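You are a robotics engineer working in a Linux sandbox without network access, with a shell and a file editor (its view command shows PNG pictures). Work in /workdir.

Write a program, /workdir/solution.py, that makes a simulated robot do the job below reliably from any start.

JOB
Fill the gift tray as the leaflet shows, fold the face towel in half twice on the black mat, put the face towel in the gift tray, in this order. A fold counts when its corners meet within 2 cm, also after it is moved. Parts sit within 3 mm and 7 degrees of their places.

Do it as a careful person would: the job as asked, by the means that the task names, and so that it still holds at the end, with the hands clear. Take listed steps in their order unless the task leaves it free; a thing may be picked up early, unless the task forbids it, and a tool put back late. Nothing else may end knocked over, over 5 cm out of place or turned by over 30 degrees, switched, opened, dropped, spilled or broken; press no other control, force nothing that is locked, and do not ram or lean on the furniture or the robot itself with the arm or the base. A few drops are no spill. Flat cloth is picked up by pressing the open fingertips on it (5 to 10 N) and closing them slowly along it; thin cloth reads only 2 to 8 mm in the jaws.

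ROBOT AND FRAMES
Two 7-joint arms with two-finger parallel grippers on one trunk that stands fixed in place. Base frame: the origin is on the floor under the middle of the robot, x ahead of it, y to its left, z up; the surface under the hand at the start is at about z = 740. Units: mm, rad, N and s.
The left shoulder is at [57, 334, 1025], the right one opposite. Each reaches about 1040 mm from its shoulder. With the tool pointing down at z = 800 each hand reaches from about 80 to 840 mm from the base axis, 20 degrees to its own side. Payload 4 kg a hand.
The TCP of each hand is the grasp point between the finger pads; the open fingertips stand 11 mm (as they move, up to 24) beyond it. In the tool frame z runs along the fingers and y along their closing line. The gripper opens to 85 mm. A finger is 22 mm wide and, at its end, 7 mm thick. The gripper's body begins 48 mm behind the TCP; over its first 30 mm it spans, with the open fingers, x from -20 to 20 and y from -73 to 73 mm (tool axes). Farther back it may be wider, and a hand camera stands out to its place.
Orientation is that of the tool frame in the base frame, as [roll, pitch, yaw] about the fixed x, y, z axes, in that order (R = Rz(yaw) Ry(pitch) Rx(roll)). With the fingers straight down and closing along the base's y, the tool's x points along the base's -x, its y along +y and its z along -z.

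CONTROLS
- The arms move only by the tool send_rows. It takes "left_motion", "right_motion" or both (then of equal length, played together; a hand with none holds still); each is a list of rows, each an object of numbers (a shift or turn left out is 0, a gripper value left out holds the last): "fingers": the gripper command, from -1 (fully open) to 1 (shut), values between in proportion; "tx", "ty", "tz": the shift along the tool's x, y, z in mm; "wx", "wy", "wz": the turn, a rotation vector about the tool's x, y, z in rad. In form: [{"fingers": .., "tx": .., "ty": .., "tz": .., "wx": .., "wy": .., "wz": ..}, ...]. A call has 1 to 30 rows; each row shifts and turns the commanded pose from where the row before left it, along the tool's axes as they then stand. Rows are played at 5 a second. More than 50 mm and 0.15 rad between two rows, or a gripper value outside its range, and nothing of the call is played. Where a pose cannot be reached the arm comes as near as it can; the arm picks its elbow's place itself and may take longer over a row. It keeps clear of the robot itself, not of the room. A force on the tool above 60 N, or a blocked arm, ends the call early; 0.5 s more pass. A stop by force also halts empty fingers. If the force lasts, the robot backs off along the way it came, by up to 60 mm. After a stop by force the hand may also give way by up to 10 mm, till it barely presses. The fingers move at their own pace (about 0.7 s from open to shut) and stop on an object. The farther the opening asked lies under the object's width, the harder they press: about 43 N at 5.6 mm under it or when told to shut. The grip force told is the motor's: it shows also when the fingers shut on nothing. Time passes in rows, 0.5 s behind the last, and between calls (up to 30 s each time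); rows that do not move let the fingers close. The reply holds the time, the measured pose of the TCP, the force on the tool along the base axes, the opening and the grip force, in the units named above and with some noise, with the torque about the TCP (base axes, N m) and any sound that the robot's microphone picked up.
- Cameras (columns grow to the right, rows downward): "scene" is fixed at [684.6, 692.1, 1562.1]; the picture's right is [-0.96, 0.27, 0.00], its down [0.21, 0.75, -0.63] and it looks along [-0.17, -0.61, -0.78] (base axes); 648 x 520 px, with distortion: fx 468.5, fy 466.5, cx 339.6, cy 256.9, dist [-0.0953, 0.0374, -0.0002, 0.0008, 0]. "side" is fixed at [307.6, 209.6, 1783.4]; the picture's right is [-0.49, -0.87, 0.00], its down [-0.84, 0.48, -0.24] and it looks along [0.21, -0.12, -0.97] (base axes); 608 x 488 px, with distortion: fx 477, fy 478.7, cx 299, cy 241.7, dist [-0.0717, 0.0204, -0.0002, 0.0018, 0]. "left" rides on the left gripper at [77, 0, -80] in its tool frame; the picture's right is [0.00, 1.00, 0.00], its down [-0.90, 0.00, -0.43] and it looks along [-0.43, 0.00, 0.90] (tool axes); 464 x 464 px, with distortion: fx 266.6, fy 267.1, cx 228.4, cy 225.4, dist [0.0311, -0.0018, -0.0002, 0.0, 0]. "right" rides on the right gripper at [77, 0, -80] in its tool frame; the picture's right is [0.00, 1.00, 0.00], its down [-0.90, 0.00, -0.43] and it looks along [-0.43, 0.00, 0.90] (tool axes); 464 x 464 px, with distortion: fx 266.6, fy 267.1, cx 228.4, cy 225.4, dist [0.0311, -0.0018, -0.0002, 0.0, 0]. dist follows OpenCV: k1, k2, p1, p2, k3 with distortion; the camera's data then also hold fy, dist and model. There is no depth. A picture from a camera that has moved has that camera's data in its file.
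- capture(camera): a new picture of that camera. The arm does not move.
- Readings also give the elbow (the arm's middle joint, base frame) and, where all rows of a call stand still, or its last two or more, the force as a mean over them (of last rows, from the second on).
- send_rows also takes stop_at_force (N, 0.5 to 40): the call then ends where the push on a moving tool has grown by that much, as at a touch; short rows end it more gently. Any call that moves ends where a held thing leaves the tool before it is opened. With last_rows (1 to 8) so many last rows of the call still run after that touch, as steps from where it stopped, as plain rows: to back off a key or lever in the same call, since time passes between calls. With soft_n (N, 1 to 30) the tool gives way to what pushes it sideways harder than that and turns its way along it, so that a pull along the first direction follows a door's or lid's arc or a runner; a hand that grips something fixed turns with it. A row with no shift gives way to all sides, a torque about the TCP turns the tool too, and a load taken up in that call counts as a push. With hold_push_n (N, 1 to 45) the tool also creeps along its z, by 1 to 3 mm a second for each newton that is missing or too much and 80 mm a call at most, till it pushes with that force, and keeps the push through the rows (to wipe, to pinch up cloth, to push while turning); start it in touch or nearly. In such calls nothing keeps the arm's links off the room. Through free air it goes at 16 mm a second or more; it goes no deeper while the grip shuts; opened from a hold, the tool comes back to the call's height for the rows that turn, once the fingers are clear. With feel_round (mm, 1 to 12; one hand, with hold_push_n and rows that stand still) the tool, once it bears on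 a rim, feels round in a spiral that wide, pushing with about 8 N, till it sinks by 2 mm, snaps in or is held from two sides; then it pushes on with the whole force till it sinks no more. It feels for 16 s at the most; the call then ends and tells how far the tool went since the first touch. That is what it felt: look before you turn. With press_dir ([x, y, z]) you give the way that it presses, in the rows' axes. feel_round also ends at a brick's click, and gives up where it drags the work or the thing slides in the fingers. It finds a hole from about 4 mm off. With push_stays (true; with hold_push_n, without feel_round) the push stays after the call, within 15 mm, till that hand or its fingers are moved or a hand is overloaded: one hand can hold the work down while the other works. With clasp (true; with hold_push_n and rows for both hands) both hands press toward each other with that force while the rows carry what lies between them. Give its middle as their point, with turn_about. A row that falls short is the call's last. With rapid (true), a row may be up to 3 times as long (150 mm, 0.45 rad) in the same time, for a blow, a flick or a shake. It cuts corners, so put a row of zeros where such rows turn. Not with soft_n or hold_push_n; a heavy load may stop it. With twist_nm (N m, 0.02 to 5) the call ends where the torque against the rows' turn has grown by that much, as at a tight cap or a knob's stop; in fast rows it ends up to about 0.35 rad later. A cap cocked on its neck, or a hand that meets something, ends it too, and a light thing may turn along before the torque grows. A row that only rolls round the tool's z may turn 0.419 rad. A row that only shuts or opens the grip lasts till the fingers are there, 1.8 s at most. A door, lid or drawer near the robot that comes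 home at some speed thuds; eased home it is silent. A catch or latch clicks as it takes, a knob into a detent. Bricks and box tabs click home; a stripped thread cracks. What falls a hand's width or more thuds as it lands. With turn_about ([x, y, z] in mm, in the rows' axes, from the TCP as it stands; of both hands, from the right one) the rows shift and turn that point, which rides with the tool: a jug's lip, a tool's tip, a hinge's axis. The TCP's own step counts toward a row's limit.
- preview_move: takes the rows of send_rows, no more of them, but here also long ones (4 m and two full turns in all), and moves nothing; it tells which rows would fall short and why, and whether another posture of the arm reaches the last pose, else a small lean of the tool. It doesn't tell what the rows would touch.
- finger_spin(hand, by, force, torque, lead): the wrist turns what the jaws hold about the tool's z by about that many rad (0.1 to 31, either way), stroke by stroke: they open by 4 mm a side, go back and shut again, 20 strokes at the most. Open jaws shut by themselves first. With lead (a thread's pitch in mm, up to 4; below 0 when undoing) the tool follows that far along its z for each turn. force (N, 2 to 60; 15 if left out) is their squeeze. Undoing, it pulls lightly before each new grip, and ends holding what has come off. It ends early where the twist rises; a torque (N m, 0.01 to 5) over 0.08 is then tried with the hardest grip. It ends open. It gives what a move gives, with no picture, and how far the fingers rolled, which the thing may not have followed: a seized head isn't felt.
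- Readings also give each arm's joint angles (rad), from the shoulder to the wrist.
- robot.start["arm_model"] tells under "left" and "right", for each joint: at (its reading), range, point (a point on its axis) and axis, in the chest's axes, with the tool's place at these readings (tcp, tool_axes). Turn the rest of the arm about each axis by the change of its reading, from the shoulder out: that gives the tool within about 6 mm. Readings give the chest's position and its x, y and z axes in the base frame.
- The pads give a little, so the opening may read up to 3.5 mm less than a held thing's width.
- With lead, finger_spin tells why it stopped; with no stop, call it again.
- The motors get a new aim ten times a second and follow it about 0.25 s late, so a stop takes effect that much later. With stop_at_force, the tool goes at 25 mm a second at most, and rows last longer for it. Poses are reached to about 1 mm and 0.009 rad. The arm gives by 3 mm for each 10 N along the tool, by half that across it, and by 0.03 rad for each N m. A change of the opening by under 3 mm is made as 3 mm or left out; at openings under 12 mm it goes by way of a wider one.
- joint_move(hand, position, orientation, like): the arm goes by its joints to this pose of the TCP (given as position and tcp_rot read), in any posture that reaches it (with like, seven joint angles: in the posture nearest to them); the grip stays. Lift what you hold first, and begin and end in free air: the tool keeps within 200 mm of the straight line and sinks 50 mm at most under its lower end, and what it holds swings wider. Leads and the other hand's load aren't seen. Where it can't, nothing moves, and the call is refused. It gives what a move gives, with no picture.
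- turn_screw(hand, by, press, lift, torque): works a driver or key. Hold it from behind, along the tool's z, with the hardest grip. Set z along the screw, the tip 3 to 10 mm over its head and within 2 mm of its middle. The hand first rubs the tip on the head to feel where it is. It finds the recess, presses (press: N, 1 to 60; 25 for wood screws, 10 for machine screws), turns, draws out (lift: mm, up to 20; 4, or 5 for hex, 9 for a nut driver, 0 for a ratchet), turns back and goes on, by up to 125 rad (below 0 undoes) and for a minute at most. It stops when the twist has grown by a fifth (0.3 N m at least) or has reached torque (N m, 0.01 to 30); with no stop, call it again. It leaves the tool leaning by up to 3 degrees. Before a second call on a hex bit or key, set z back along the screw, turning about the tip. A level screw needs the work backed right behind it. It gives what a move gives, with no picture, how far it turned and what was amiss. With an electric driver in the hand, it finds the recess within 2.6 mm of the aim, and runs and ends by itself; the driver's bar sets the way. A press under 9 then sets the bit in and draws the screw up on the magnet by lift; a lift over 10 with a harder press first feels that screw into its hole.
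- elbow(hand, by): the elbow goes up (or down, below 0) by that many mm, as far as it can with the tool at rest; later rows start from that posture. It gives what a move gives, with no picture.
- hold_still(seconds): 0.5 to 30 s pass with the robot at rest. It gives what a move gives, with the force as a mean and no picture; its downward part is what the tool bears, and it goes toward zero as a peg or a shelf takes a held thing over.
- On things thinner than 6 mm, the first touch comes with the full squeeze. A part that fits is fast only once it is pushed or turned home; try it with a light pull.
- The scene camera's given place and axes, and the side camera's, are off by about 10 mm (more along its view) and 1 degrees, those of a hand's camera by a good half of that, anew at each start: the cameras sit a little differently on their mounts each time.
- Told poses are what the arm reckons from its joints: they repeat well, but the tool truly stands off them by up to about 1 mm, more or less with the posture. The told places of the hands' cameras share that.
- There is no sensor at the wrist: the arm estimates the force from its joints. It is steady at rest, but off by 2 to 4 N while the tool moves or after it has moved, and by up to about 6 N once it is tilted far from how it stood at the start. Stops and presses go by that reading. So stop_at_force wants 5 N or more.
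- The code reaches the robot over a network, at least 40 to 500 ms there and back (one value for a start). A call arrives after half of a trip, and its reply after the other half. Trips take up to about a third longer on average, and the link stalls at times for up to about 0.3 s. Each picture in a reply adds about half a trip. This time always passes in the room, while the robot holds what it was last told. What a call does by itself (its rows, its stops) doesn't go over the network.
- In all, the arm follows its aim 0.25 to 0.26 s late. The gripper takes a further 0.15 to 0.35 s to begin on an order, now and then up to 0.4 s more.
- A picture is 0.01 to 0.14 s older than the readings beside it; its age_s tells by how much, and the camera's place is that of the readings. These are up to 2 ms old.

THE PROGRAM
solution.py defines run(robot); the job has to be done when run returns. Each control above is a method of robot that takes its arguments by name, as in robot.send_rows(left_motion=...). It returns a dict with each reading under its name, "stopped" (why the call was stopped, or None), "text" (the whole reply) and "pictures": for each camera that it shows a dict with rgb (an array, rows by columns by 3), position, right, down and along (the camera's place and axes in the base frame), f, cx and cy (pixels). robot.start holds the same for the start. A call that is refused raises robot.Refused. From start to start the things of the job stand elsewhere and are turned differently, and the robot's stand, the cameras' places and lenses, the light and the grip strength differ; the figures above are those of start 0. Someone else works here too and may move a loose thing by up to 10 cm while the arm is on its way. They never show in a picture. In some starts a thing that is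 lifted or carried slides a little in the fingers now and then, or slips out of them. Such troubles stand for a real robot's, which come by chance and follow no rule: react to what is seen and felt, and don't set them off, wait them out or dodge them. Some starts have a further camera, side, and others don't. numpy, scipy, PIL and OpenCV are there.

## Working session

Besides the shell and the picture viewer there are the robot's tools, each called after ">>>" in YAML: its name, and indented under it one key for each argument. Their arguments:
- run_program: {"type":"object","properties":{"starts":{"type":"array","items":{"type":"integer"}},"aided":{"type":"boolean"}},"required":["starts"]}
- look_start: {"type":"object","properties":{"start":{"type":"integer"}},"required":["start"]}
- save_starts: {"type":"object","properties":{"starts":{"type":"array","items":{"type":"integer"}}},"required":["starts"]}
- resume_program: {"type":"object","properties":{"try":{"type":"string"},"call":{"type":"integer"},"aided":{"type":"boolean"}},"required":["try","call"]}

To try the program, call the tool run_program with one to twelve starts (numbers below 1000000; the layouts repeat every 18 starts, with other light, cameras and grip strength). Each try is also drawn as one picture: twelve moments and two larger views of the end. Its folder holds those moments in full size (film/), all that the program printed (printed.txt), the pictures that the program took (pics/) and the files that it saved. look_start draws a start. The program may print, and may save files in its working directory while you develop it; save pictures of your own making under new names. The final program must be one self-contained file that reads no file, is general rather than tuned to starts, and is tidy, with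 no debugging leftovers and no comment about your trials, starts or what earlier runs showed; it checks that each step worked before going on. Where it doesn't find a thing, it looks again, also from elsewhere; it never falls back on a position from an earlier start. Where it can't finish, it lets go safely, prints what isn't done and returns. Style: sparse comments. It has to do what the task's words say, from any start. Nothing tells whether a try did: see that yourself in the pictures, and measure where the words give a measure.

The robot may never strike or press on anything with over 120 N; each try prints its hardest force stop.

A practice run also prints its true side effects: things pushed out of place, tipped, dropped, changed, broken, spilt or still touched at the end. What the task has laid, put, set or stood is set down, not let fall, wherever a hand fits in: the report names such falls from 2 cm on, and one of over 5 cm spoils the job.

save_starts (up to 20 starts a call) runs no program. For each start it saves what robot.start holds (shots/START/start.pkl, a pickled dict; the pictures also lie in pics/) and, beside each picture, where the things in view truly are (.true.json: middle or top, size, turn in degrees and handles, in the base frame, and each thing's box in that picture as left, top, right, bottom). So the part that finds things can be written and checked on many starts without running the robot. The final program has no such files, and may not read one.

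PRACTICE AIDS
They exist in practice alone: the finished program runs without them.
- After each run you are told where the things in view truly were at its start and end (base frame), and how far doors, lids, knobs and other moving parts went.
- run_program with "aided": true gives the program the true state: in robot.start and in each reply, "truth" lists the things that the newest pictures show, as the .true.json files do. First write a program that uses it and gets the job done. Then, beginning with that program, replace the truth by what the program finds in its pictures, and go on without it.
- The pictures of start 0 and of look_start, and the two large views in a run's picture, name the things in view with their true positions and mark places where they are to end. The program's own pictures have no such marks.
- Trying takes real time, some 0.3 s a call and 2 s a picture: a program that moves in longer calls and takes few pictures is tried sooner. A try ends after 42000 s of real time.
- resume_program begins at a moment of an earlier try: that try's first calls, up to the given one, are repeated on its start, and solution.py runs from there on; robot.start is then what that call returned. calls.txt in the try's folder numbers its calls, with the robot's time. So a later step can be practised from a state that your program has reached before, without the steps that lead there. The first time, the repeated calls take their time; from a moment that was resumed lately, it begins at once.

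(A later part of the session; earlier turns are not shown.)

```bash
cd /workdir && wc -l src/*.py dev/*.py | tail -80 && cat src/a_head.py src/b_view.py
```

```text
   147 src/a_head.py
   206 src/b_view.py
   240 src/c_things.py
   152 src/d_hands.py
   272 src/e_room.py
   321 src/f_fill.py
   109 src/g_cloth.py
   327 src/h_towel.py
   180 src/i_fold.py
    16 src/z_run.py
   101 dev/base.py
    15 dev/car.py
    24 dev/cyc.py
   142 dev/debug.py
     6 dev/ed.py
    44 dev/exp.py
     7 dev/folds.py
    42 dev/lab.py
    23 dev/sheet.py
    22 dev/state.py
    12 dev/summ.py
    18 dev/t_at.py
    28 dev/t_col.py
    11 dev/t_cr.py
    19 dev/t_crop.py
     5 dev/t_e.py
    20 dev/t_fin.py
    15 dev/t_find.py
    23 dev/t_grip.py
     4 dev/t_h.py
    15 dev/t_hang.py
    15 dev/t_lay.py
    24 dev/t_mat.py
    31 dev/t_mock.py
    12 dev/t_ov.py
    17 dev/t_raw.py
    12 dev/t_s.py
    13 dev/t_see.py
    11 dev/t_side.py
    14 dev/t_spot.py
    12 dev/t_tail.py
    36 dev/t_tray.py
    21 dev/t_tw.py
    10 dev/t_zoom.py
    29 dev/vis.py
    76 dev/x_c2.py
    82 dev/x_c3.py
    77 dev/x_carry.py
    27 dev/x_cycle.py
    24 dev/x_drop.py
     2 dev/x_fill.py
    28 dev/x_pinch.py
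    11 dev/x_state.py
    26 dev/x_t1.py
    27 dev/x_t2.py
    34 dev/x_t3.py
     8 dev/x_t4.py
     9 dev/x_t5.py
  3254 total
"""Fill the gift tray, fold the face towel twice on the mat and lay it in the tray.

Lengths are in mm and angles in rad, in the base frame unless a comment says otherwise.
"""
from contextlib import suppress
from copy import copy
from dataclasses import dataclass, replace
from itertools import permutations, product

import cv2
import numpy as np
from scipy.ndimage import gaussian_filter1d, maximum_filter1d
from scipy.optimize import least_squares
from scipy.spatial.transform import Rotation

PI = np.pi
SIDES = ("left", "right")
SIGN = {"left": 1, "right": -1}
OTHER = {"left": "right", "right": "left"}

TABLE_Z = 740.0
MAT_Z = 742.0
MAT_SIZE = (340.0, 430.0)

# Tray frame: origin in the middle of its top, x towards the pockets.
TRAY_SIZE = (305.5, 192.0)
TRAY_HEIGHT = 30.0
BAY_X, BAY_SIZE = -31.8, (230.0, 181.7)
BAY_DEPTH = 25.0
POCKET_X, POCKET_DEPTH = 117.8, 17.5


class Trouble(Exception):
    """A step that could not be done."""


class Slip(Trouble):
    """The held thing has left the fingers."""


class Unseen(Trouble):
    """A thing is not in the picture."""


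def insist(action, *arguments):
    for _ in range(2):
        with suppress(Trouble):
            return action(*arguments)
    return action(*arguments)


# ---------------------------------------------------------------- geometry

def unit(v):
    v = np.asarray(v, float)
    return v / (np.linalg.norm(v, axis=-1, keepdims=True) + 1e-12)


def norm(v):
    return np.linalg.norm(v, axis=-1)


def heading(angle):
    return np.stack([np.cos(angle), np.sin(angle)], -1)


def angle_of(v):
    return np.arctan2(v[..., 1], v[..., 0])


def across(v):
    return np.stack([-v[..., 1], v[..., 0]], -1)


def wrap(angle, period=2 * PI):
    return (angle + period / 2) % period - period / 2


def pose(xy, z, yaw=0.0, tilt=(0.0, 0.0)):
    """Place, yaw about the vertical, then a tilt that swings the lower end towards `tilt`."""
    return np.array([xy[0], xy[1], z, yaw, tilt[0], tilt[1]], float)


def turn_of(q):
    return (Rotation.from_rotvec([q[5], -q[4], 0]) * Rotation.from_rotvec([0, 0, q[3]])).as_matrix()


def pose_of(place, turn, near_yaw=0.0):
    tilt = -unit(turn[:2, 2]) * np.arccos(np.clip(turn[2, 2], -1, 1))
    x_axis = Rotation.from_rotvec([-tilt[1], tilt[0], 0]).apply(turn[:, 0])
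    return np.r_[place, near_yaw + wrap(angle_of(x_axis) - near_yaw), tilt]


def to_base(q, points):
    return np.asarray(points, float) @ turn_of(q).T + q[:3]


def to_local(q, points):
    return (np.asarray(points, float) - q[:3]) @ turn_of(q)


def carried(q, hand, new_hand):
    """The pose of a held thing after the hand has moved."""
    turn = turn_of(new_hand) @ turn_of(hand).T
    return pose_of(new_hand[:3] + turn @ (q[:3] - hand[:3]), turn @ turn_of(q))


def raised(q, by):
    return q + [0, 0, by, 0, 0, 0]


def shifted(q, xy):
    return q + np.r_[xy, 0, 0, 0, 0]


def at_height(q, z):
    return raised(q, z - q[2])


def flat(xy, z=0.0):
    xy = np.asarray(xy, float)
    return np.concatenate([xy, np.broadcast_to(z, xy.shape[:-1])[..., None]], -1)


def rectangle(size, centre=(0, 0), step=6.0, inset=3.0):
    """Points along a rectangle's sides, with their outward normals."""
    points, normals = [], []
    for axis, side in product((0, 1), (1, -1)):
        half = size[1 - axis] / 2 - inset
        normal = np.eye(2)[axis] * side
        along = np.linspace(-half, half, max(3, int(2 * half / step)))
        points.append(centre + normal * size[axis] / 2 + np.outer(along, across(normal)))
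        normals.append(np.tile(normal, (len(along), 1)))
    return np.vstack(points), np.vstack(normals)


def circle(diameter, centre=(0, 0), count=28):
    normals = heading(np.arange(count) * 2 * PI / count)
    return centre + normals * diameter / 2, normals


def box_gap(q, size, xy):
    """Distance of points outside a level rectangle; below 0 inside."""
    ahead = heading(q[3])
    offset = np.asarray(xy, float) - q[:2]
    over = np.abs(np.stack([offset @ ahead, offset @ across(ahead)], -1)) - np.divide(size, 2)
    return norm(np.maximum(over, 0)) + np.minimum(over.max(-1), 0)


# ---------------------------------------------------------------- pictures

def band(x, low, high, soft):
    return np.clip(np.minimum(x - low, high - x) / soft + 0.5, 0, 1)


def sample(image, uv):
    uv = np.asarray(uv, np.float32)
    grid = uv if uv.ndim == 3 else uv.reshape(1, -1, 2)
    found = cv2.remap(image, grid, None, cv2.INTER_LINEAR, borderMode=cv2.BORDER_CONSTANT)
    return found.reshape(uv.shape[:-1] + image.shape[2:])


class View:
    """A hand camera's picture. `mount` is that camera's shift and turn from its told place."""

    def __init__(self, picture, mount, opening=85.0):
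        self.mount = mount
        self.told_eye = np.array(picture["position"], float)
        self.told_axes = np.array([picture["right"], picture["down"], picture["along"]], float)
        self.lens = np.array([[picture["f"], 0, picture["cx"]],
                              [0, picture.get("fy", picture["f"]), picture["cy"]], [0, 0, 1.0]])
        self.dist = np.array(picture.get("dist", np.zeros(5)), float)
        raw = cv2.GaussianBlur(picture["rgb"].astype(np.float32) / 255, (0, 0), 0.6)
        self.clear = self.past_fingers(raw.shape[:2], opening)
        self.rgb = self.balanced(raw)
        self.hue, self.sat, self.val = cv2.split(cv2.cvtColor(self.rgb, cv2.COLOR_RGB2HSV))
        self.tints = {}

    def past_fingers(self, shape, opening):
        """1 where the gripper does not block the view."""
        inner = opening / 250
        finger = np.array([[inner - 0.05, 0.2], [inner, 0.13], [inner + 0.16, 0.13], [inner + 0.45, 0.4],
                           [2, 0.4], [2, 2], [0, 2], [0, 0.66], [inner - 0.05, 0.66], [inner - 0.02, 0.45],
                           [inner - 0.05, 0.33]])
        clear = np.zeros(shape, np.float32)
        clear[2:-2, 2:-2] = 1
        for side in (1, -1):
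            corners = finger * [side, 1] * np.diag(self.lens)[:2] + self.lens[:2, 2]
            cv2.fillPoly(clear, [corners.astype(np.int32)], 0)
        return clear

    def balanced(self, raw):
        """The picture with the grey of the table and mat made neutral."""
        gain = np.ones(3, np.float32)
        pixels = raw[::3, ::3][self.clear[::3, ::3] > 0]
        pixels = pixels[(pixels.max(1) < 0.97) & (pixels.max(1) > 0.15)]
        for limit in (0.2, 0.1):
            tinted = pixels * gain
            grey = pixels[np.ptp(tinted, axis=1) < limit * tinted.max(1)]
            if len(grey) > 300:
                gain = np.median(grey.mean(1, keepdims=True) / grey, axis=0)
        return raw * gain

    @property
    def eye(self):
        return self.told_eye + self.mount[:3] @ self.told_axes

    @property
    def axes(self):
        return Rotation.from_rotvec(self.mount[3:]).as_matrix() @ self.told_axes

    def project(self, points):
        seen = (np.asarray(points, float) - self.eye) @ self.axes.T
        x, y = np.moveaxis(np.clip(seen[..., :2] / np.maximum(seen[..., 2:], 1e-3), -1.6, 1.6), -1, 0)
        k1, k2, p1, p2, k3 = self.dist
        r2 = x * x + y * y
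        gain = 1 + r2 * (k1 + r2 * (k2 + r2 * k3))
        bent = np.stack([x * gain + 2 * p1 * x * y + p2 * (r2 + 2 * x * x),
                         y * gain + 2 * p2 * x * y + p1 * (r2 + 2 * y * y)], -1)
        return bent * np.diag(self.lens)[:2] + self.lens[:2, 2]

    def on_plane(self, uv, z):
        ideal = cv2.undistortPoints(np.asarray(uv, float).reshape(-1, 1, 2), self.lens, self.dist)[:, 0]
        rays = flat(ideal, 1.0) @ self.axes
        return self.eye + rays * (z - self.eye[2]) / np.minimum(rays[:, 2:], -0.05)

    def sees(self, points):
        return sample(self.clear, self.project(points)) > 0.99

    def without(self, bodies):
        """This view with what lies behind the hulls of some point sets left out."""
        view = copy(self)
        view.clear = self.clear.copy()
        for points in bodies:
            hull = cv2.convexHull(np.round(self.project(points)).astype(np.int32))
            cv2.fillConvexPoly(view.clear, hull, 0)
            cv2.polylines(view.clear, [hull], True, 0, 3)
        return view

    def tint(self, low, high, sat, val=0.12):
        """0 to 1: how well each pixel lies in a range of hues, in degrees."""
        key = (low, high, sat, val)
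        if key not in self.tints:
            hue = (self.hue - low + 30) % 360 - 30
            self.tints[key] = band(hue, 0, high - low, 4) * band(self.sat, sat, 9, 0.1) * band(self.val, val, 9, 0.06)
        return self.tints[key]


class Grid:
    """A plan of the table."""

    def __init__(self, low, high, cell):
        self.low, self.cell = np.array(low, float), cell
        xs, ys = (np.arange(a, b, cell) for a, b in zip(low, high))
        self.xy = np.stack(np.meshgrid(xs, ys), -1)

    def plan(self, views, image_of, z):
        """Mean of the views' images on the plane at z, and where any of them sees it."""
        total = count = 0
        for view in views:
            uv = view.project(flat(self.xy, z))
            seen = sample(view.clear, uv) > 0.99
            total, count = total + sample(image_of(view), uv) * seen, count + seen
        return (total / np.maximum(count, 1)).astype(np.float32), count > 0

    def cells(self, xy):
        return (np.asarray(xy, float) - self.low) / self.cell


def find_rectangle(grid, likeness, size, yaws):
    """Best (score, place, yaw) of a rectangle that is like the thing inside and unlike it round about."""
    span = np.arange(-(n := int(np.hypot(*size) / 2 / grid.cell) + 6), n + 1) * grid.cell
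    offsets = np.stack(np.meshgrid(span, span), -1)
    best = (-np.inf, None, None)
    for yaw in yaws:
        gap = box_gap(pose((0, 0), 0, yaw), size, offsets)
        inside, rim, ring = gap < 0, (gap < 0) & (gap > -25), (gap > 3) & (gap < 25)
        kernel = (inside / inside.sum() + rim / rim.sum() - ring / ring.sum()) / 3
        score = cv2.filter2D(likeness, -1, kernel.astype(np.float32), borderType=cv2.BORDER_CONSTANT)
        at = np.unravel_index(score.argmax(), score.shape)
        if score[at] > best[0]:
            best = (float(score[at]), grid.xy[at], yaw)
    return best


def find_edges(view, image, points, tangents, outward, reach):
    """Where `image` rises most in the outward direction near each outline point.

    Returns the places in the picture, the normals there and the strength of each edge.
    """
    uv = view.project(points)
    normal = unit(across(view.project(points + tangents) - uv))
    normal *= np.sign(np.sum(normal * (view.project(points + outward) - uv), 1))[:, None]
    steps = np.arange(-reach - 1.5, reach + 1.6, 0.5)
    line = uv[:, None] + normal[:, None] * steps[:, None]
    profile = sum(sample(image, line + side * across(normal)[:, None]) for side in (-1, 0, 1)) / 3
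    rise = profile[:, 4:] - profile[:, :-4]
    rise = norm(rise) if rise.ndim == 3 else rise
    index = np.argmax(rise[:, 1:-1] * (1 - 0.4 * (steps[3:-3] / reach) ** 2), 1) + 1
    before, peak, after = (rise[np.arange(len(uv)), index + k] for k in (-1, 0, 1))
    shift = np.clip((after - before) / np.maximum(2 * (2 * peak - before - after), 1e-6), -1, 1)
    usable = (sample(view.clear, line).min(1) > 0.99) & (peak >= np.maximum(before, after))
    return uv + normal * (steps[index + 2] + shift / 2)[:, None], normal, peak * usable


def fit_outline(views, outline, start, spread, reaches, mount_spread=None):
    """Move a thing's pose until its outline lies on the pictures' edges.

    outline(view, pose) yields (image, points, tangents, outward), the vectors in the thing's frame.
    With mount_spread the camera's mount is fitted too. Returns the pose and the share of the
    visible outline that lies on an edge.
    """
    mount = views[0].mount
    free = 6 if mount_spread is None else 12
    prior = np.r_[start, mount][:free]
    scale = np.r_[spread, () if mount_spread is None else mount_spread]
    state, visible = np.zeros(free), 0

    def apply(x):
        values = prior + x * scale
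        if free > 6:
            mount[:] = values[6:]
        return values[:6]

    def misses(x):
        q = apply(x)
        return np.concatenate([np.sum((view.project(to_base(q, points)) - edge) * normal, 1)
                               for view, points, edge, normal, _ in matches])

    for reach in reaches:
        q, matches, visible = apply(state), [], 0
        turn = turn_of(q)
        for view in views:
            for image, points, tangents, outward in outline(view, q):
                if not len(points):
                    continue
                placed = to_base(q, points)
                edge, normal, strength = find_edges(view, image, placed, tangents @ turn.T,
                                                    outward @ turn.T, reach)
                found = strength > 0.025
                visible += view.sees(placed).sum()
                matches.append((view, points[found], edge[found], normal[found], strength[found]))
        if sum(len(match[1]) for match in matches) < 12:
            return apply(np.zeros(free)), 0.0
        weight = np.sqrt(np.minimum(np.concatenate([match[4] for match in matches]) / 0.1, 1))
        soft = reach / 4

        def cost(x):
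            miss = misses(x) / soft
            return np.r_[weight * soft * np.sign(miss) * np.sqrt(np.log1p(miss ** 2)), x * 0.7]

        state = least_squares(cost, state, method="lm", max_nfev=8 * free).x
    return apply(state), float(np.sum(np.abs(misses(state)) < 1.2) / max(visible, 1))
```

```bash
cd /workdir && cat src/c_things.py
```

```text
# ---------------------------------------------------------------- things

@dataclass(frozen=True)
class Part:
    """A gift. Its frame has the origin in the middle of its foot and z along its height."""
    name: str
    profile: tuple      # (height, radius) from foot to top
    tint: tuple         # hue from, hue to, least saturation
    coloured: tuple     # heights between which it has that tint
    faint: float        # how much of the tint shows below them
    hold_from: float    # height of the fingertips on it
    pocket_y: float
    pocket: tuple       # diameter, or length and width
    box: tuple = None   # length and width, if it is not round

    @property
    def height(self):
        return self.profile[-1][0]

    @property
    def radius(self):
        return max(r for _, r in self.profile)

    def gap(self, q, points):
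        """Distance of points from its surface."""
        local = to_local(q, points)
        if self.box:
            side = box_gap(np.zeros(6), self.box, local[..., :2])
        else:
            side = norm(local[..., :2]) - self.radius
        ends = np.abs(local[..., 2] - self.height / 2) - self.height / 2
        return np.hypot(np.maximum(side, 0), np.maximum(ends, 0)) + np.minimum(np.maximum(side, ends), 0)

    def section(self, z):
        if self.box:
            return rectangle(self.box, step=7, inset=2)
        return circle(2 * np.interp(z, *np.transpose(self.profile)), count=20)

    def hull(self, q):
        return to_base(q, np.vstack([flat(self.section(z)[0], z) for z, _ in self.profile]))

    def middle(self, q):
        return to_base(q, (0, 0, self.height / 2))

    def resting(self, q, xy, floor):
        """q moved so that the part's middle is over xy and it touches the floor."""
        return q + np.r_[xy - self.middle(q)[:2], floor - self.hull(q)[:, 2].min(), 0, 0, 0]

    def stances(self, tilts):
        """Poses at the origin for each way in which it can be turned with one of these tilts."""
        for tilt in tilts:
            if self.box:
                period = {0: PI, PI / 2: PI / 2}.get(tilt, 2 * PI)
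                yaws = np.arange(0, period, PI / 8) if tilt <= PI / 2 else []
            else:
                yaws = np.arange(0, 2 * PI, PI / 8) if 0 < tilt < PI else [0.0]
            for yaw in yaws:
                yield pose((0, 0), 0, yaw, tilt * across(heading(yaw)))

    def skin(self):
        """Points of its surface, their normals, and how much of its tint they have."""
        points, normals = [], []
        for z in np.arange(3, self.height, 5.5):
            xy, normal = self.section(z)
            points.append(flat(xy, z))
            normals.append(flat(normal))
        for (z, up), share in product(((0, -1), (self.height, 1)), (0.25, 0.5, 0.7, 0.88)):
            xy = self.section(z)[0] * share
            points.append(flat(xy, z))
            normals.append(flat(xy * 0, up))
        points = np.vstack(points)
        tinted = np.where(points[:, 2] < self.coloured[0], self.faint, points[:, 2] <= self.coloured[1])
        return points, np.vstack(normals), tinted

    def silhouette(self, view, q):
        """Points, tangents and outward directions of its contour in a view."""
        eye = to_local(q, view.eye)
        up = np.array([0.0, 0.0, 1.0])
        pieces, rings = [], []
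        for z, radius in self.profile:
            xy, normal = rectangle(self.box, step=4, inset=0.5) if self.box else circle(2 * radius, count=36)
            rings.append(flat(xy, z))
            pieces.append((rings[-1], flat(across(normal)), flat(normal)))
        for (z0, r0), (z1, r1) in zip(self.profile, self.profile[1:]):
            share = np.linspace(0.1, 0.9, int((z1 - z0) / 3) + 1)[:, None]
            if self.box:
                feet = [np.multiply(self.box, signs) / 2 for signs in product((1, -1), repeat=2)]
            else:
                graze = np.arccos(min(r0 / max(norm(eye[:2]), 1e-3), 1))
                feet = [r0 * heading(angle_of(eye) + side * graze) for side in (1, -1)]
            for foot in feet:
                low, high = np.r_[foot, z0], np.r_[foot * r1 / r0, z1]
                line = low + share * (high - low)
                pieces.append((line, line * 0 + unit(high - low), line * 0 + flat(unit(foot))))
        points, tangents, outward = (np.vstack(column) for column in zip(*pieces))
        outward = outward + 0.3 * up * np.sign(points[:, 2:] - self.height / 2)
        outward = unit(np.cross(tangents, points - eye)) * np.sign(
            np.sum(np.cross(tangents, points - eye) * outward, 1))[:, None]
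        filled = np.zeros(4 * np.array(view.val.shape), np.uint8)
        for pair in zip(rings, rings[1:]):
            corners = np.round(4 * view.project(to_base(q, np.vstack(pair)))).astype(np.int32)
            cv2.fillConvexPoly(filled, cv2.convexHull(corners), 1)
        free = sample(filled, 4 * view.project(to_base(q, points + 0.7 * outward))) == 0
        return points[free], tangents[free], outward[free]


PARTS = (
    Part("face cream jar", ((0, 21), (32, 21), (33, 21.5), (43, 21.4)), (255, 320, 0.15), (32, 44), 0,
         25, 66.7, (42.8,)),
    Part("lip balm", ((0, 8.9), (66.3, 8.9)), (335, 373, 0.25), (48, 67), 0.3, 33, 22.4, (18.7,)),
    Part("wrapped soap", ((0, 25), (50, 25)), (85, 155, 0.12), (0, 50), 0, 27, -8.45, (51.1, 21.6), box=(50, 20)),
    Part("roll-on perfume", ((0, 11), (56, 11), (57, 10.6), (79.5, 10.6)), (214, 250, 0.22), (44, 56), 0.2,
         38, -39.8, (22.8,)),
    Part("serum bottle", ((0, 14), (49, 14), (57, 9), (70, 8.7), (71, 5.5), (86, 5)), (8, 44, 0.45), (42, 70), 0.1,
         28, -74.65, (28.8,)),
)


def match_scores(views, part, q, shifts):
    """How well the part's colour fits at q moved by each of the shifts; NaN where no view shows it."""
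    points, normals, coloured = part.skin()
    turn = turn_of(q)
    total, weights = np.zeros(len(shifts)), np.zeros(len(shifts))
    for view in views:
        placed = to_base(q, points)
        facing = np.maximum(np.sum(normals @ turn.T * unit(view.eye - placed), 1) - 0.1, 0)
        shown = facing > 0
        if not view.sees(placed[shown]).any():
            continue
        rim, _, outward = part.silhouette(view, q)
        around = to_base(q, rim + 4.5 * outward)[::2]
        uv = view.project(np.vstack([placed[shown], around]) + flat(shifts)[:, None])
        tint, clear = sample(view.tint(*part.tint), uv), sample(view.clear, uv)
        count, inner = shown.sum(), facing[shown] * coloured[shown]
        bare = facing[shown] * (coloured[shown] == 0)
        mean = [np.sum(tint[:, span] * clear[:, span] * w, 1) / (np.sum(clear[:, span] * w, 1) + least)
                for span, w, least in ((np.s_[:count], inner, 1), (np.s_[:count], bare, 10), (np.s_[count:], 1, 1))]
        weight = band(clear[:, :count].mean(1), 0.7, 9, 0.4) * inner.sum() ** 2 / norm(view.eye - q[:3])
        total += weight * (mean[0] - 0.4 * mean[1] - 1.2 * mean[2])
        weights += weight
    return np.where(weights > 0, total / np.maximum(weights, 1e-9), np.nan)


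def best_shift(views, part, q, reach, step):
    steps = np.arange(-reach, reach + 0.1, step)
    shifts = np.array(list(product(steps, steps)))
    scores = np.nan_to_num(match_scores(views, part, q, shifts), nan=-1)
    return scores.max(), q + np.r_[shifts[scores.argmax()], 0, 0, 0, 0]


def blob_places(views, part):
    """Rough places of the patches of a part's colour that are about its size."""
    places = []
    for view in views:
        mask = ((view.tint(*part.tint) > 0.4) & (view.clear > 0)).astype(np.uint8)
        _, _, stats, centres = cv2.connectedComponentsWithStats(
            cv2.morphologyEx(mask, cv2.MORPH_CLOSE, np.ones((3, 3))))
        for area, centre in zip(stats[1:, cv2.CC_STAT_AREA], centres[1:]):
            place = view.on_plane(centre, TABLE_Z + np.mean(part.coloured))[0]
            size = area * ((place - view.eye) @ view.axes[2] / view.lens[0, 0]) ** 2
            if area > 3 and 0.015 < size / (2 * part.radius * part.height) < 2.2:
                places.append((size, place[:2]))
    kept = []
    for _, xy in sorted(places, key=lambda item: -item[0]):
        if all(norm(xy - other) > 12 for other in kept):
            kept.append(xy)
    return kept


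def is_upright(q):
    return norm(q[4:]) < 0.2


def fit_part(views, part, q, spread=None, rims_only=False):
    """The pose refined by the part's edges, and the share of them that is seen."""
    def outline(view, at):
        points, tangents, outward = part.silhouette(view, at)
        used = (tangents[:, 2] == 0) & (points[:, 2] > 0) | (not rims_only)
        yield view.rgb, points[used], tangents[used], outward[used]

    if spread is None:
        spread = (5, 5, 0.01, 0.2, 1e-4, 1e-4) if is_upright(q) else (5, 5, 4, 0.15, 0.15, 0.15)
    return fit_outline(views, outline, q, np.multiply(spread, (1, 1, 1, 1 if part.box else 1e-4, 1, 1)), (4, 2.5, 2))


def find_mat(views):
    grid = Grid((150, -450), (950, 550), 5)
    val, seen = grid.plan(views, lambda view: view.val / np.percentile(view.val[view.clear > 0], 85), MAT_Z)
    sat, _ = grid.plan(views, lambda view: view.sat, MAT_Z)
    likeness = np.clip((0.6 - val) / 0.12, -1, 1) * seen * (sat < 0.25)
    score, xy, yaw = find_rectangle(grid, likeness.astype(np.float32), MAT_SIZE, np.arange(-0.3, 0.31, 0.05))
    return pose(xy, MAT_Z, yaw) if score > 0.4 else None


def mat_outline(view, q):
    points, normals = rectangle(MAT_SIZE, step=8)
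    bare = np.max([sample(view.sat, view.project(to_base(q, flat(points + normals * out)))) for out in (-12, 12)], 0)
    points, normals = points[bare < 0.2], normals[bare < 0.2]
    yield view.val, flat(points), flat(across(normals)), flat(normals)


def tray_top(mat, tray):
    """The height of the tray's top, which is a little more where it stands partly on the mat."""
    rim = to_base(tray, flat(rectangle(TRAY_SIZE, step=20)[0]))[:, :2]
    return TABLE_Z + TRAY_HEIGHT + 1.5 * (box_gap(mat, MAT_SIZE, rim) < 0).any()


def tray_outline(filled):
    """The tray's edges for fit_outline, without the pockets of the parts in `filled`."""
    def outline(view, q):
        eye = to_local(q, view.eye)[:2]
        shapes = []
        for size, centre, image in ((TRAY_SIZE, (0, 0), view.rgb), (BAY_SIZE, (BAY_X, 0), view.val)):
            points, normals = rectangle(size, centre, step=10)
            far = np.sum((points - eye) * normals, 1) > 10
            shapes.append((image, points[far], normals[far]))
        for part in PARTS:
            centre = (POCKET_X, part.pocket_y)
            if part not in filled:
                shapes.append((view.val, *(rectangle(part.pocket, centre, step=4) if part.box
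                                           else circle(part.pocket[0], centre))))
        for image, points, normals in shapes:
            yield image, flat(points), flat(across(normals)), flat(normals)

    return outline


def find_tray(views, filled):
    grid = Grid((150, -750), (950, 300), 4)
    top = TABLE_Z + TRAY_HEIGHT
    wood, seen = grid.plan(views, lambda view: view.tint(20, 70, 0.17, 0.2) * band(view.sat, -9, 0.62, 0.1), top - 8)
    score, xy, yaw = find_rectangle(grid, ((2 * wood - 1) * seen).astype(np.float32), TRAY_SIZE,
                                    np.arange(0, PI, 0.05))
    if score < 0.5:
        return None
    fits = [fit_outline(views, tray_outline(filled), pose(xy, top + 1, yaw + flip),
                        (10, 10, 3, 0.05, 0.003, 0.003), (8, 5, 3, 2)) for flip in (0, PI)]
    return max(fits, key=lambda fit: fit[1])[0]
```

```bash
cd /workdir && cat src/d_hands.py src/e_room.py
```

```text
# ---------------------------------------------------------------- hands

# A hand's pose has z pointing back along the tool, the jaws closing along y and the camera towards -x.
TOOL_AXES = np.diag([-1.0, 1.0, -1.0])
ROW_KEYS = ("tx", "ty", "tz", "wx", "wy", "wz")
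WRIST_LENGTH, NEAREST, REACH = 309.5, 265.0, 724.0
WRIST_TURN = (0.1, 5.55)
OPEN = 85.0


def shoulder(side):
    return np.array([60.0, 330.0 * SIGN[side], 1025.0])


def azimuth(side, place):
    return angle_of(np.asarray(place)[:2] - shoulder(side)[:2])


def stretch(side, q):
    return norm(to_base(q, (0, 0, WRIST_LENGTH)) - shoulder(side))


def leaned(side, q):
    """The pose, leaned outwards or inwards as far as it takes to reach it."""
    q = np.array(q, float)
    while not NEAREST < stretch(side, q) < REACH and norm(q[4:]) < 1.1:
        q[4:] += 0.01 * heading(azimuth(side, q)) * np.sign(stretch(side, q) - REACH + 1)
    return q


def wrist_yaws(side, place, yaw, period=2 * PI):
    """The yaws equal to this one that the wrist can take up at that place."""
    low, high = WRIST_TURN
    start = azimuth(side, place)
    return start + SIGN[side] * np.arange((SIGN[side] * (yaw - start) - low) % period + low, high, period)


def nearest_yaw(side, place, yaw):
    start = azimuth(side, place)
    return start + SIGN[side] * np.clip(SIGN[side] * (yaw - start), *WRIST_TURN)


def tip_length(opening):
    """How far the fingertips stand beyond the TCP."""
    return np.sqrt(57.15 ** 2 - (opening / 2 - 5) ** 2) - 33.15


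def gripper_points(opening):
    half, tip = opening / 2, tip_length(opening)
    slices = [(-tip, 11, half + 7), (15 - tip, 11, half + 10), (35 - tip, 12, half + 16), (30, 18, half / 2 + 44)]
    points = [(x * a, y * b, z) for z, x, outer in slices for y in (half, outer) for a in (-1, 0, 1) for b in (-1, 1)]
    points += product((-22, 22), (-70, -45, -20, 0, 20, 45, 70), (48, 75))
    points += product((-100, -77, -55), (-22, 0, 22), (58, 100))
    return np.vstack([points] + [flat(circle(width, count=12)[0], z) for width, z in ((100, 85), (110, 130), (170, 180))])


class Hands:
    def __init__(self, robot):
        self.robot, self.readings = robot, robot.start
        self.mount = {side: np.zeros(6) for side in SIDES}

    def read(self, side, name):
        return np.array(self.readings[f"{side}_{name}"], float)

    def width(self, side):
        return float(self.read(side, "grip_width"))

    def holds(self, side):
        return self.width(side) > 1.5 and self.read(side, "grip_force") > 3

    def pose(self, side):
        place = self.read(side, "position")
        turn = Rotation.from_euler("xyz", self.read(side, "tcp_rot")).as_matrix() @ TOOL_AXES
        roll = 2.9 - self.read(side, "joint angles")[6]
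        return pose_of(place, turn, azimuth(side, place) + SIGN[side] * roll)

    def rows(self, side, path, widths):
        rows = []
        for before, after in zip([self.pose(side)] + path, path):
            axes = turn_of(before) @ TOOL_AXES
            turn = Rotation.from_matrix(axes.T @ turn_of(after) @ TOOL_AXES).as_rotvec()
            rows.append(dict(zip(ROW_KEYS, np.r_[(after[:3] - before[:3]) @ axes, turn].tolist())))
        if widths is not None:
            for row, width in zip(rows, np.broadcast_to(widths, len(rows))):
                row["fingers"] = float(np.clip(1 - 2 * width / OPEN, -1, 1))
        return rows

    def play(self, paths, widths=None, slack=15.0, **options):
        """Follow lists of poses together. True if a touch ended the move."""
        count = max(map(len, paths.values()))
        rows = {side: self.rows(side, path, (widths or {}).get(side)) for side, path in paths.items()}
        for first in range(0, count, 30):
            motions = {f"{side}_motion": rows[side][first:first + 30] for side in paths}
            try:
                self.readings = self.robot.send_rows(**motions, **options)
            except self.robot.Refused as refusal:
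                raise Trouble(refusal) from None
            log_call(self, paths, min(first + 30, count) - 1, options)  #D
            stopped = self.readings["stopped"]
            if stopped and "left the tool" in stopped:
                raise Slip("it slipped out of the fingers")
            if stopped and "stop_at_force" in options:
                return True
            if stopped and "feel_round" not in options:
                raise Trouble(stopped)
            for side, path in paths.items():
                miss = norm(self.pose(side)[:3] - path[min(first + 30, count) - 1][:3])
                if miss > slack and "hold_push_n" not in options:
                    raise Trouble(f"the {side} hand fell short of its aim")
        return False

    def paths(self, goals, step):
        """Straight lines through each hand's poses, which the hands pass at the same times."""
        paths = {side: [self.pose(side)] for side in goals}
        stops = {side: np.reshape(goals[side], (-1, 6)) for side in goals}
        for leg in range(max(map(len, stops.values()))):
            gaps = {side: leaned(side, poses[min(leg, len(poses) - 1)]) - paths[side][-1] for side, poses in stops.items()}
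            count = 1 + int(max(max(norm(gap[:3]) / step, (abs(gap[3]) + norm(gap[4:])) / 0.135) for gap in gaps.values()))
            for side, gap in gaps.items():
                paths[side] += list(paths[side][-1] + np.outer(np.arange(1, count + 1) / count, gap))
        return {side: path[1:] + path[-1:] for side, path in paths.items()}

    def move(self, goals, widths=None, step=42.0, **options):
        return self.play(self.paths(goals, step), widths, **options)

    def travel(self, goals, height, widths=None, slack=15.0):
        """Go to each hand's goal, no lower than `height` on the way across."""
        here = {side: self.pose(side) for side in goals}
        legs = [{side: at_height(q, max(q[2], height)) for side, q in ends.items()} for ends in (here, goals)] + [goals]
        if all(q[2] > height - 2 for q in goals.values()):
            del legs[1]
        if all(q[2] > height - 2 for q in here.values()):
            del legs[0]
        self.move({side: [leg[side] for leg in legs] for side in goals}, widths, slack=slack)

    def settle(self, side, goal):
        for _ in range(3):
            miss = goal - self.pose(side)
            if norm(miss[:2]) < 0.4 and abs(miss[2]) < 1.5 and norm(miss[3:]) < 0.008:
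                break
            self.move({side: goal - 0.35 * np.clip(miss, -1, 1) * [1, 1, 1, 0, 0, 0]}, step=15)

    def grip(self, widths, count=1, **options):
        ramps = {side: np.linspace(self.width(side), width, count + 1)[1:] for side, width in widths.items()}
        self.play({side: [self.pose(side)] * count for side in widths}, ramps, **options)

    def look(self, side):
        reply = self.robot.capture(camera=side)
        log_capture(self, side, reply)  #D
        return View(reply["pictures"][side], self.mount[side], self.width(side))


# ---------------------------------------------------------------- the table

HIGH_Z = 1060.0     # clear of everything on the table
OVER_Z = 915.0      # clear of everything in the work area
# The work area, from the middle of the mat. The leaflet leans back behind it.
AREA_FRONT, AREA_BACK, AREA_LEFT, AREA_RIGHT = -230.0, 205.0, 375.0, -520.0
LEAFLET_LEFT = 220.0
TOWEL_TINT = (39, 80, 0.22, 0.25)


class Table:
    """What is known of the things on the table, and the looking that keeps it up to date."""

    def __init__(self, hands):
        self.hands = hands
        self.mat = self.tray = None
        self.places = {}
        self.filled = []
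        self.cloth = np.zeros((0, 2))

    # -- room

    def pocket(self, part):
        """The pose of a part in its pocket."""
        return np.r_[to_base(self.tray, (POCKET_X, part.pocket_y, -POCKET_DEPTH)), self.tray[3:]]

    def floor_at(self, xy):
        local = to_local(self.tray, flat(xy, self.tray[2]))[..., :2]
        in_bay = box_gap(pose((BAY_X, 0), 0), BAY_SIZE, local) < 0
        return np.where(box_gap(self.tray, TRAY_SIZE, xy) < 0, self.tray[2] - BAY_DEPTH * in_bay,
                        np.where(box_gap(self.mat, MAT_SIZE, xy) < 0, MAT_Z, TABLE_Z))[()]

    def border_gap(self, points, thing=None):
        """Distance of points from what stands round the work area, which widens to take in a thing."""
        x, y, z = np.moveaxis(points - np.r_[self.mat[:2], TABLE_Z], -1, 0)
        back, left, beside = AREA_BACK, AREA_LEFT, LEAFLET_LEFT
        if thing is not None:
            tx, ty = thing[:2] - self.mat[:2]
            left = max(left, ty + 45)
            if tx > back + 50 and ty > 100:
                beside = min(beside, ty - 30)
            elif ty < beside:
                back = max(back, tx + 25)
        leaflet = np.maximum.reduce([0.9 * (back + 0.48 * z - x), y - beside, z - 275])
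        return np.minimum.reduce([leaflet, np.maximum(left - y, z - 160), np.maximum(y - AREA_RIGHT, z - 90)])

    def tray_gap(self, points):
        local = to_local(self.tray, points)
        return np.maximum.reduce([box_gap(np.zeros(6), TRAY_SIZE, local[:, :2]), local[:, 2],
                                  -box_gap(pose((BAY_X, 0), 0), BAY_SIZE, local[:, :2])])

    def gap(self, points, part=None, leeway=0.0):
        """Distance of points from everything but the table and that part."""
        gaps = [self.border_gap(points, self.places.get(part)) + leeway, self.tray_gap(points)]
        gaps += [other.gap(q, points) for other, q in self.places.items() if other is not part]
        if len(self.cloth):
            beside = norm(points[:, None, :2] - self.cloth).min(1)
            gaps.append(np.maximum(beside + 4, points[:, 2] - TABLE_Z - 45))
        return np.min(gaps, 0)

    # -- looking

    def outlook(self, side, xy, z=HIGH_Z, yaw=0.0, back=0.0):
        """A pose to look from, lifted until the hand is clear of what stands round the work area."""
        yaw = nearest_yaw(side, xy, yaw)
        place = np.asarray(xy) - back * heading(yaw)
        q = pose(place, z, nearest_yaw(side, place, yaw))
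        while q[2] < HIGH_Z and self.border_gap(to_base(leaned(side, q), gripper_points(OPEN))).min() < 12:
            q = raised(q, 20)
        return q

    def look_from(self, goals, height=OVER_Z):
        self.hands.travel(goals, height, dict.fromkeys((side for side in goals if not self.hands.holds(side)), OPEN), 80)
        return {side: self.hands.look(side) for side in goals}

    def make_room(self, side, *places):
        """Take the other hand away from where this one is to work."""
        other = OTHER[side]
        least = max(SIGN[other] * place[1] for place in places) + 330
        if SIGN[other] * self.hands.pose(other)[1] < least - 20:
            xy = (min(self.mat[0] - 70, 450), SIGN[other] * max(least, 200))
            self.hands.travel({other: self.outlook(other, xy)}, OVER_Z)

    def survey(self):
        """Find the mat and the tray, and by their edges how the cameras sit on the hands."""
        views = {side: [] for side in SIDES}
        for x, y in ((430, 215), (520, 170), (330, 280), (500, 330)):
            goals = {side: self.outlook(side, (x, y * SIGN[side]), 1130) for side in SIDES}
            for side, view in self.look_from(goals, HIGH_Z).items():
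                views[side].append(view)
            self.mat = find_mat(views["left"] + views["right"])
            self.tray = find_tray(views["right"][-1:], self.filled)
            if self.mat is not None and self.tray is not None and self.calibrate():
                return
        raise Trouble("the mat or the tray is not to be seen")

    def calibrate(self):
        views = {side: [] for side in SIDES}
        pockets = to_base(self.tray, (POCKET_X - 40, 0, 0))[:2]
        turns = azimuth("right", pockets) - np.array([0.1, 1.6, 3.1, 4.6])
        for offset, left_yaw, right_yaw, z in zip(((-60, 230), (60, 200), (0, 200), (150, 230)),
                                                  (0, PI / 2, PI, 0.6), turns, (990, 930, 990, 930)):
            goals = {"left": self.outlook("left", self.mat[:2] + offset, HIGH_Z, left_yaw),
                     "right": self.outlook("right", pockets, z, right_yaw)}
            for side, view in self.look_from(goals).items():
                views[side].append(view)
        mount_spread = (6, 6, 6, 0.012, 0.012, 0.012)
        self.mat, mat_share = fit_outline(views["left"], mat_outline, self.mat, (10, 10, 0.1, 0.05, 1e-4, 1e-4),
                                          (10, 6, 4, 2, 2), mount_spread)
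        self.tray, share = fit_outline(views["right"], tray_outline(self.filled),
                                       at_height(self.tray, tray_top(self.mat, self.tray)),
                                       (10, 10, 0.05, 0.05, 0.01, 0.01), (12, 8, 5, 3, 2, 2), mount_spread)
        log("calibrated", self.mat, self.tray, mat_share, share, *self.hands.mount.values())  #D
        if mat_share < 0.6 or share < 0.75:
            self.hands.mount["left"][:] = self.hands.mount["right"][:] = 0
            return False
        self.spot_parts(views["left"])
        return True

    def follow_tray(self, view, hidden=(), least_share=0.62):
        """Bring the tray's pose up to date from a view. False if it does not show the tray."""
        def fit(start, spread, reaches):
            parts = [part.hull(carried(self.pocket(part), self.tray, start)) for part in self.filled]
            return fit_outline([view.without([*parts, *hidden])], tray_outline(self.filled), start, spread, reaches)

        tray, share = fit(self.tray, (3, 3, 0.02, 0.02, 2e-4, 2e-4), (5, 3, 2))
        if share < least_share and (found := find_tray([view], self.filled)) is not None:
            tray, share = fit(at_height(found, tray_top(self.mat, found)), (3, 3, 0.02, 0.02, 0.005, 0.005), (4, 2, 2))
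        log("tray", tray, share, tray_error(tray))  #D
        if share < least_share:
            return False
        self.tray = tray
        self.places.update({part: self.pocket(part) for part in self.filled})
        return True

    def find_tray_again(self):
        for shift in ((0, 0), (-60, 80), (60, -80)):
            goal = self.outlook("right", self.tray[:2] + shift, 1100, back=40)
            self.make_room("right", goal)
            if self.follow_tray(self.look_from({"right": goal})["right"]):
                return
        raise Trouble("the tray is not to be seen")

    def refresh(self):
        """Look over the whole work area again."""
        goals = {"left": self.outlook("left", self.mat[:2] + (-70, 190), 1080),
                 "right": self.outlook("right", (self.tray[0] - 50, min(self.tray[1], self.mat[1] - 230)))}
        views = list(self.look_from(goals).values())
        if not self.follow_tray(views[1]):
            self.find_tray_again()
        grid = Grid(self.mat[:2] - 330, self.mat[:2] + 330, 6)
        yellow, _ = grid.plan(views, lambda view: view.tint(*TOWEL_TINT), TABLE_Z + 10)
        mask = cv2.morphologyEx((yellow > 0.4).astype(np.uint8), cv2.MORPH_OPEN, np.ones((3, 3)))
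        mask[box_gap(self.tray, TRAY_SIZE, grid.xy) < 15] = 0
        self.cloth = grid.xy[::2, ::2][mask[::2, ::2] > 0]
        return views

    # -- parts

    def last_seen(self, part):
        return part.middle(self.places[part])[:2] if part in self.places else None

    def sightings(self, views, part, tilts, known):
        """(score, pose) of what looks like the part, the likeliest first."""
        seeds = [xy for xy in blob_places(views, part) if AREA_FRONT - 10 < xy[0] - self.mat[0] < 430
                 and AREA_RIGHT + 30 < xy[1] - self.mat[1] < 470]
        if known is not None:
            seeds = [known] + sorted(seeds, key=lambda xy: norm(xy - known))
        found = []
        for xy in seeds[:7]:
            score, q = max((best_shift(views, part, part.resting(stance, xy, self.floor_at(xy)), 15, 3)
                            for stance in part.stances(tilts)), key=lambda item: item[0])
            if score > 0.1:
                score = (score + fit_part(views, part, q)[1]) / 2
                found.append((score - (0 if known is None else min(norm(part.middle(q)[:2] - known), 300) / 1500), q))
        return sorted(found, key=lambda item: -item[0])

    def spot_parts(self, views):
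        """Note where the loose parts stand."""
        for part in PARTS:
            if part not in self.filled and is_upright(self.places.get(part, np.zeros(6))):
                for score, q in self.sightings(views, part, [0], self.last_seen(part))[:1]:
                    log("spot", part.name, score, q, error(part, q))  #D
                    if score > 0.35:
                        self.places[part] = q

    def views_round(self, side, xy, yaws, z=OVER_Z):
        goals = [self.outlook(side, xy, z, yaw, back=55) for yaw in yaws]
        self.make_room(side, *goals)
        return [self.look_from({side: goal})[side] for goal in goals]

    def stance_in(self, views, part, xy):
        """(score, pose) of a part near xy that may stand, lie or lean, also on top of something."""
        floor = self.floor_at(xy)
        tries = [best_shift(views, part, part.resting(stance, xy, floor + lift), 24, 4)
                 for stance in part.stances((0, 0.6, 1.1, PI / 2, 2.0, PI)) for lift in (0, 14, 30)]
        tries.sort(key=lambda item: -item[0])
        kept = []
        for _, q in tries:
            if len(kept) < 7 and all(norm(turn_of(q)[:, 2] - turn_of(other)[:, 2]) > 0.6 or
                                     (part.box and abs(wrap(q[3] - other[3], PI)) > 0.5) for other in kept):
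                kept.append(q)
        fits = []
        for q in kept:
            along = [q + np.r_[turn_of(q)[:, 2] * shift, 0, 0, 0] for shift in ([0] if is_upright(q) else range(-21, 22, 7))]
            q = max(along, key=lambda q: fit_part(views, part, q, (3, 3, 3, 0.15, 0.15, 0.15))[1])
            for _ in range(2):
                q, share = fit_part(views, part, q, (5, 5, 5, 0.2, 0.2, 0.2))
            fits.append(((best_shift(views, part, q, 0, 1)[0] + 2 * share) / 3, q))
        log("   stances", *[f"{s:.2f}/{np.rad2deg(norm(q[4:])):.0f}@{np.rad2deg(angle_of(-q[4:])):.0f}" for s, q in fits])  #D
        return max(fits, key=lambda item: item[0])

    def sits(self, part, views):
        """Whether the views show the part down in its pocket."""
        q = self.pocket(part)
        sunk, proud = (fit_part(views, part, raised(q, lift), (1, 1, 1, 0.01, 0.01, 0.01), True)[1]
                       for lift in (0, POCKET_DEPTH))
        log("   sits", sunk, proud, error(part, q))  #D
        return sunk > max(proud, 0.35)

    def check_pockets(self):
        """Strike off the parts that are no longer seen to sit in their pockets."""
        self.find_tray_again()
        row = to_base(self.tray, (POCKET_X, 0, 0))[:2]
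        views = self.views_round("right", row, wrist_yaws("right", row, self.tray[3], PI), 940)
        self.follow_tray(views[-1])
        for part in [part for part in self.filled if not self.sits(part, views)]:
            if not (self.examine(part, self.pocket(part)[:2]) and self.is_seated(part)):
                self.filled.remove(part)

    def is_seated(self, part):
        miss = self.places[part][:3] - self.pocket(part)[:3]
        return is_upright(self.places[part]) and norm(miss[:2]) < 4 and abs(miss[2]) < 6

    def examine(self, part, xy):
        """Look at a place from three sides. True if the part is there; its pose is then noted."""
        side = min(SIDES, key=lambda side: abs(norm(xy - shoulder(side)[:2]) - 500))
        at_pocket = norm(xy - self.pocket(part)[:2]) < 20
        side = "right" if at_pocket else side
        views = self.views_round(side, xy, azimuth(side, xy) + SIGN[side] * np.array([0.3, 2.1, 4.0]))
        if at_pocket and self.sits(part, views):
            self.places[part] = self.pocket(part)
            return True
        near = [part.middle(q)[:2] for _, q in self.sightings(views, part, (0, PI / 2, PI), xy)]
        score, q = self.stance_in(views, part, next((seen for seen in near if norm(seen - xy) < 90), xy))
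        log("examine", part.name, xy, score, q, error(part, q))  #D
        if score > 0.45:
            xy = part.middle(q)[:2]
            standing = is_upright(q) and abs(q[2] - self.floor_at(xy)) < 5
            self.places[part] = pose(xy, self.floor_at(xy), q[3]) if standing else q
        return score > 0.45

    def search(self, part):
        """Find a part that may have been moved or have fallen over, looking from more and more places."""
        views, tried = self.refresh(), [self.pocket(other)[:2] for other in self.filled]
        known = self.last_seen(part)
        for look in range(10):
            if look:
                offset = np.array([(80, -60)[look % 2], (320, 220, 170)[look % 3]])
                goals = {side: self.outlook(side, self.mat[:2] + offset * (1, SIGN[side]), 1020 if look < 3 else 940,
                                            SIGN[side] * (look * 1.75 % 5.5)) for side in SIDES}
                views = views[-2:] + list(self.look_from(goals).values())
            for score, q in self.sightings(views, part, (0, PI / 2, PI), known)[:3]:
                xy = part.middle(q)[:2]
                log("  sighting", score, xy, error(part, q))  #D
                if score > (0.15 if look > 1 else 0.3) and all(norm(xy - other) > 18 for other in tried):
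                    tried.append(xy)
                    if self.examine(part, xy):
                        return
        raise Trouble("it is not to be seen")
```

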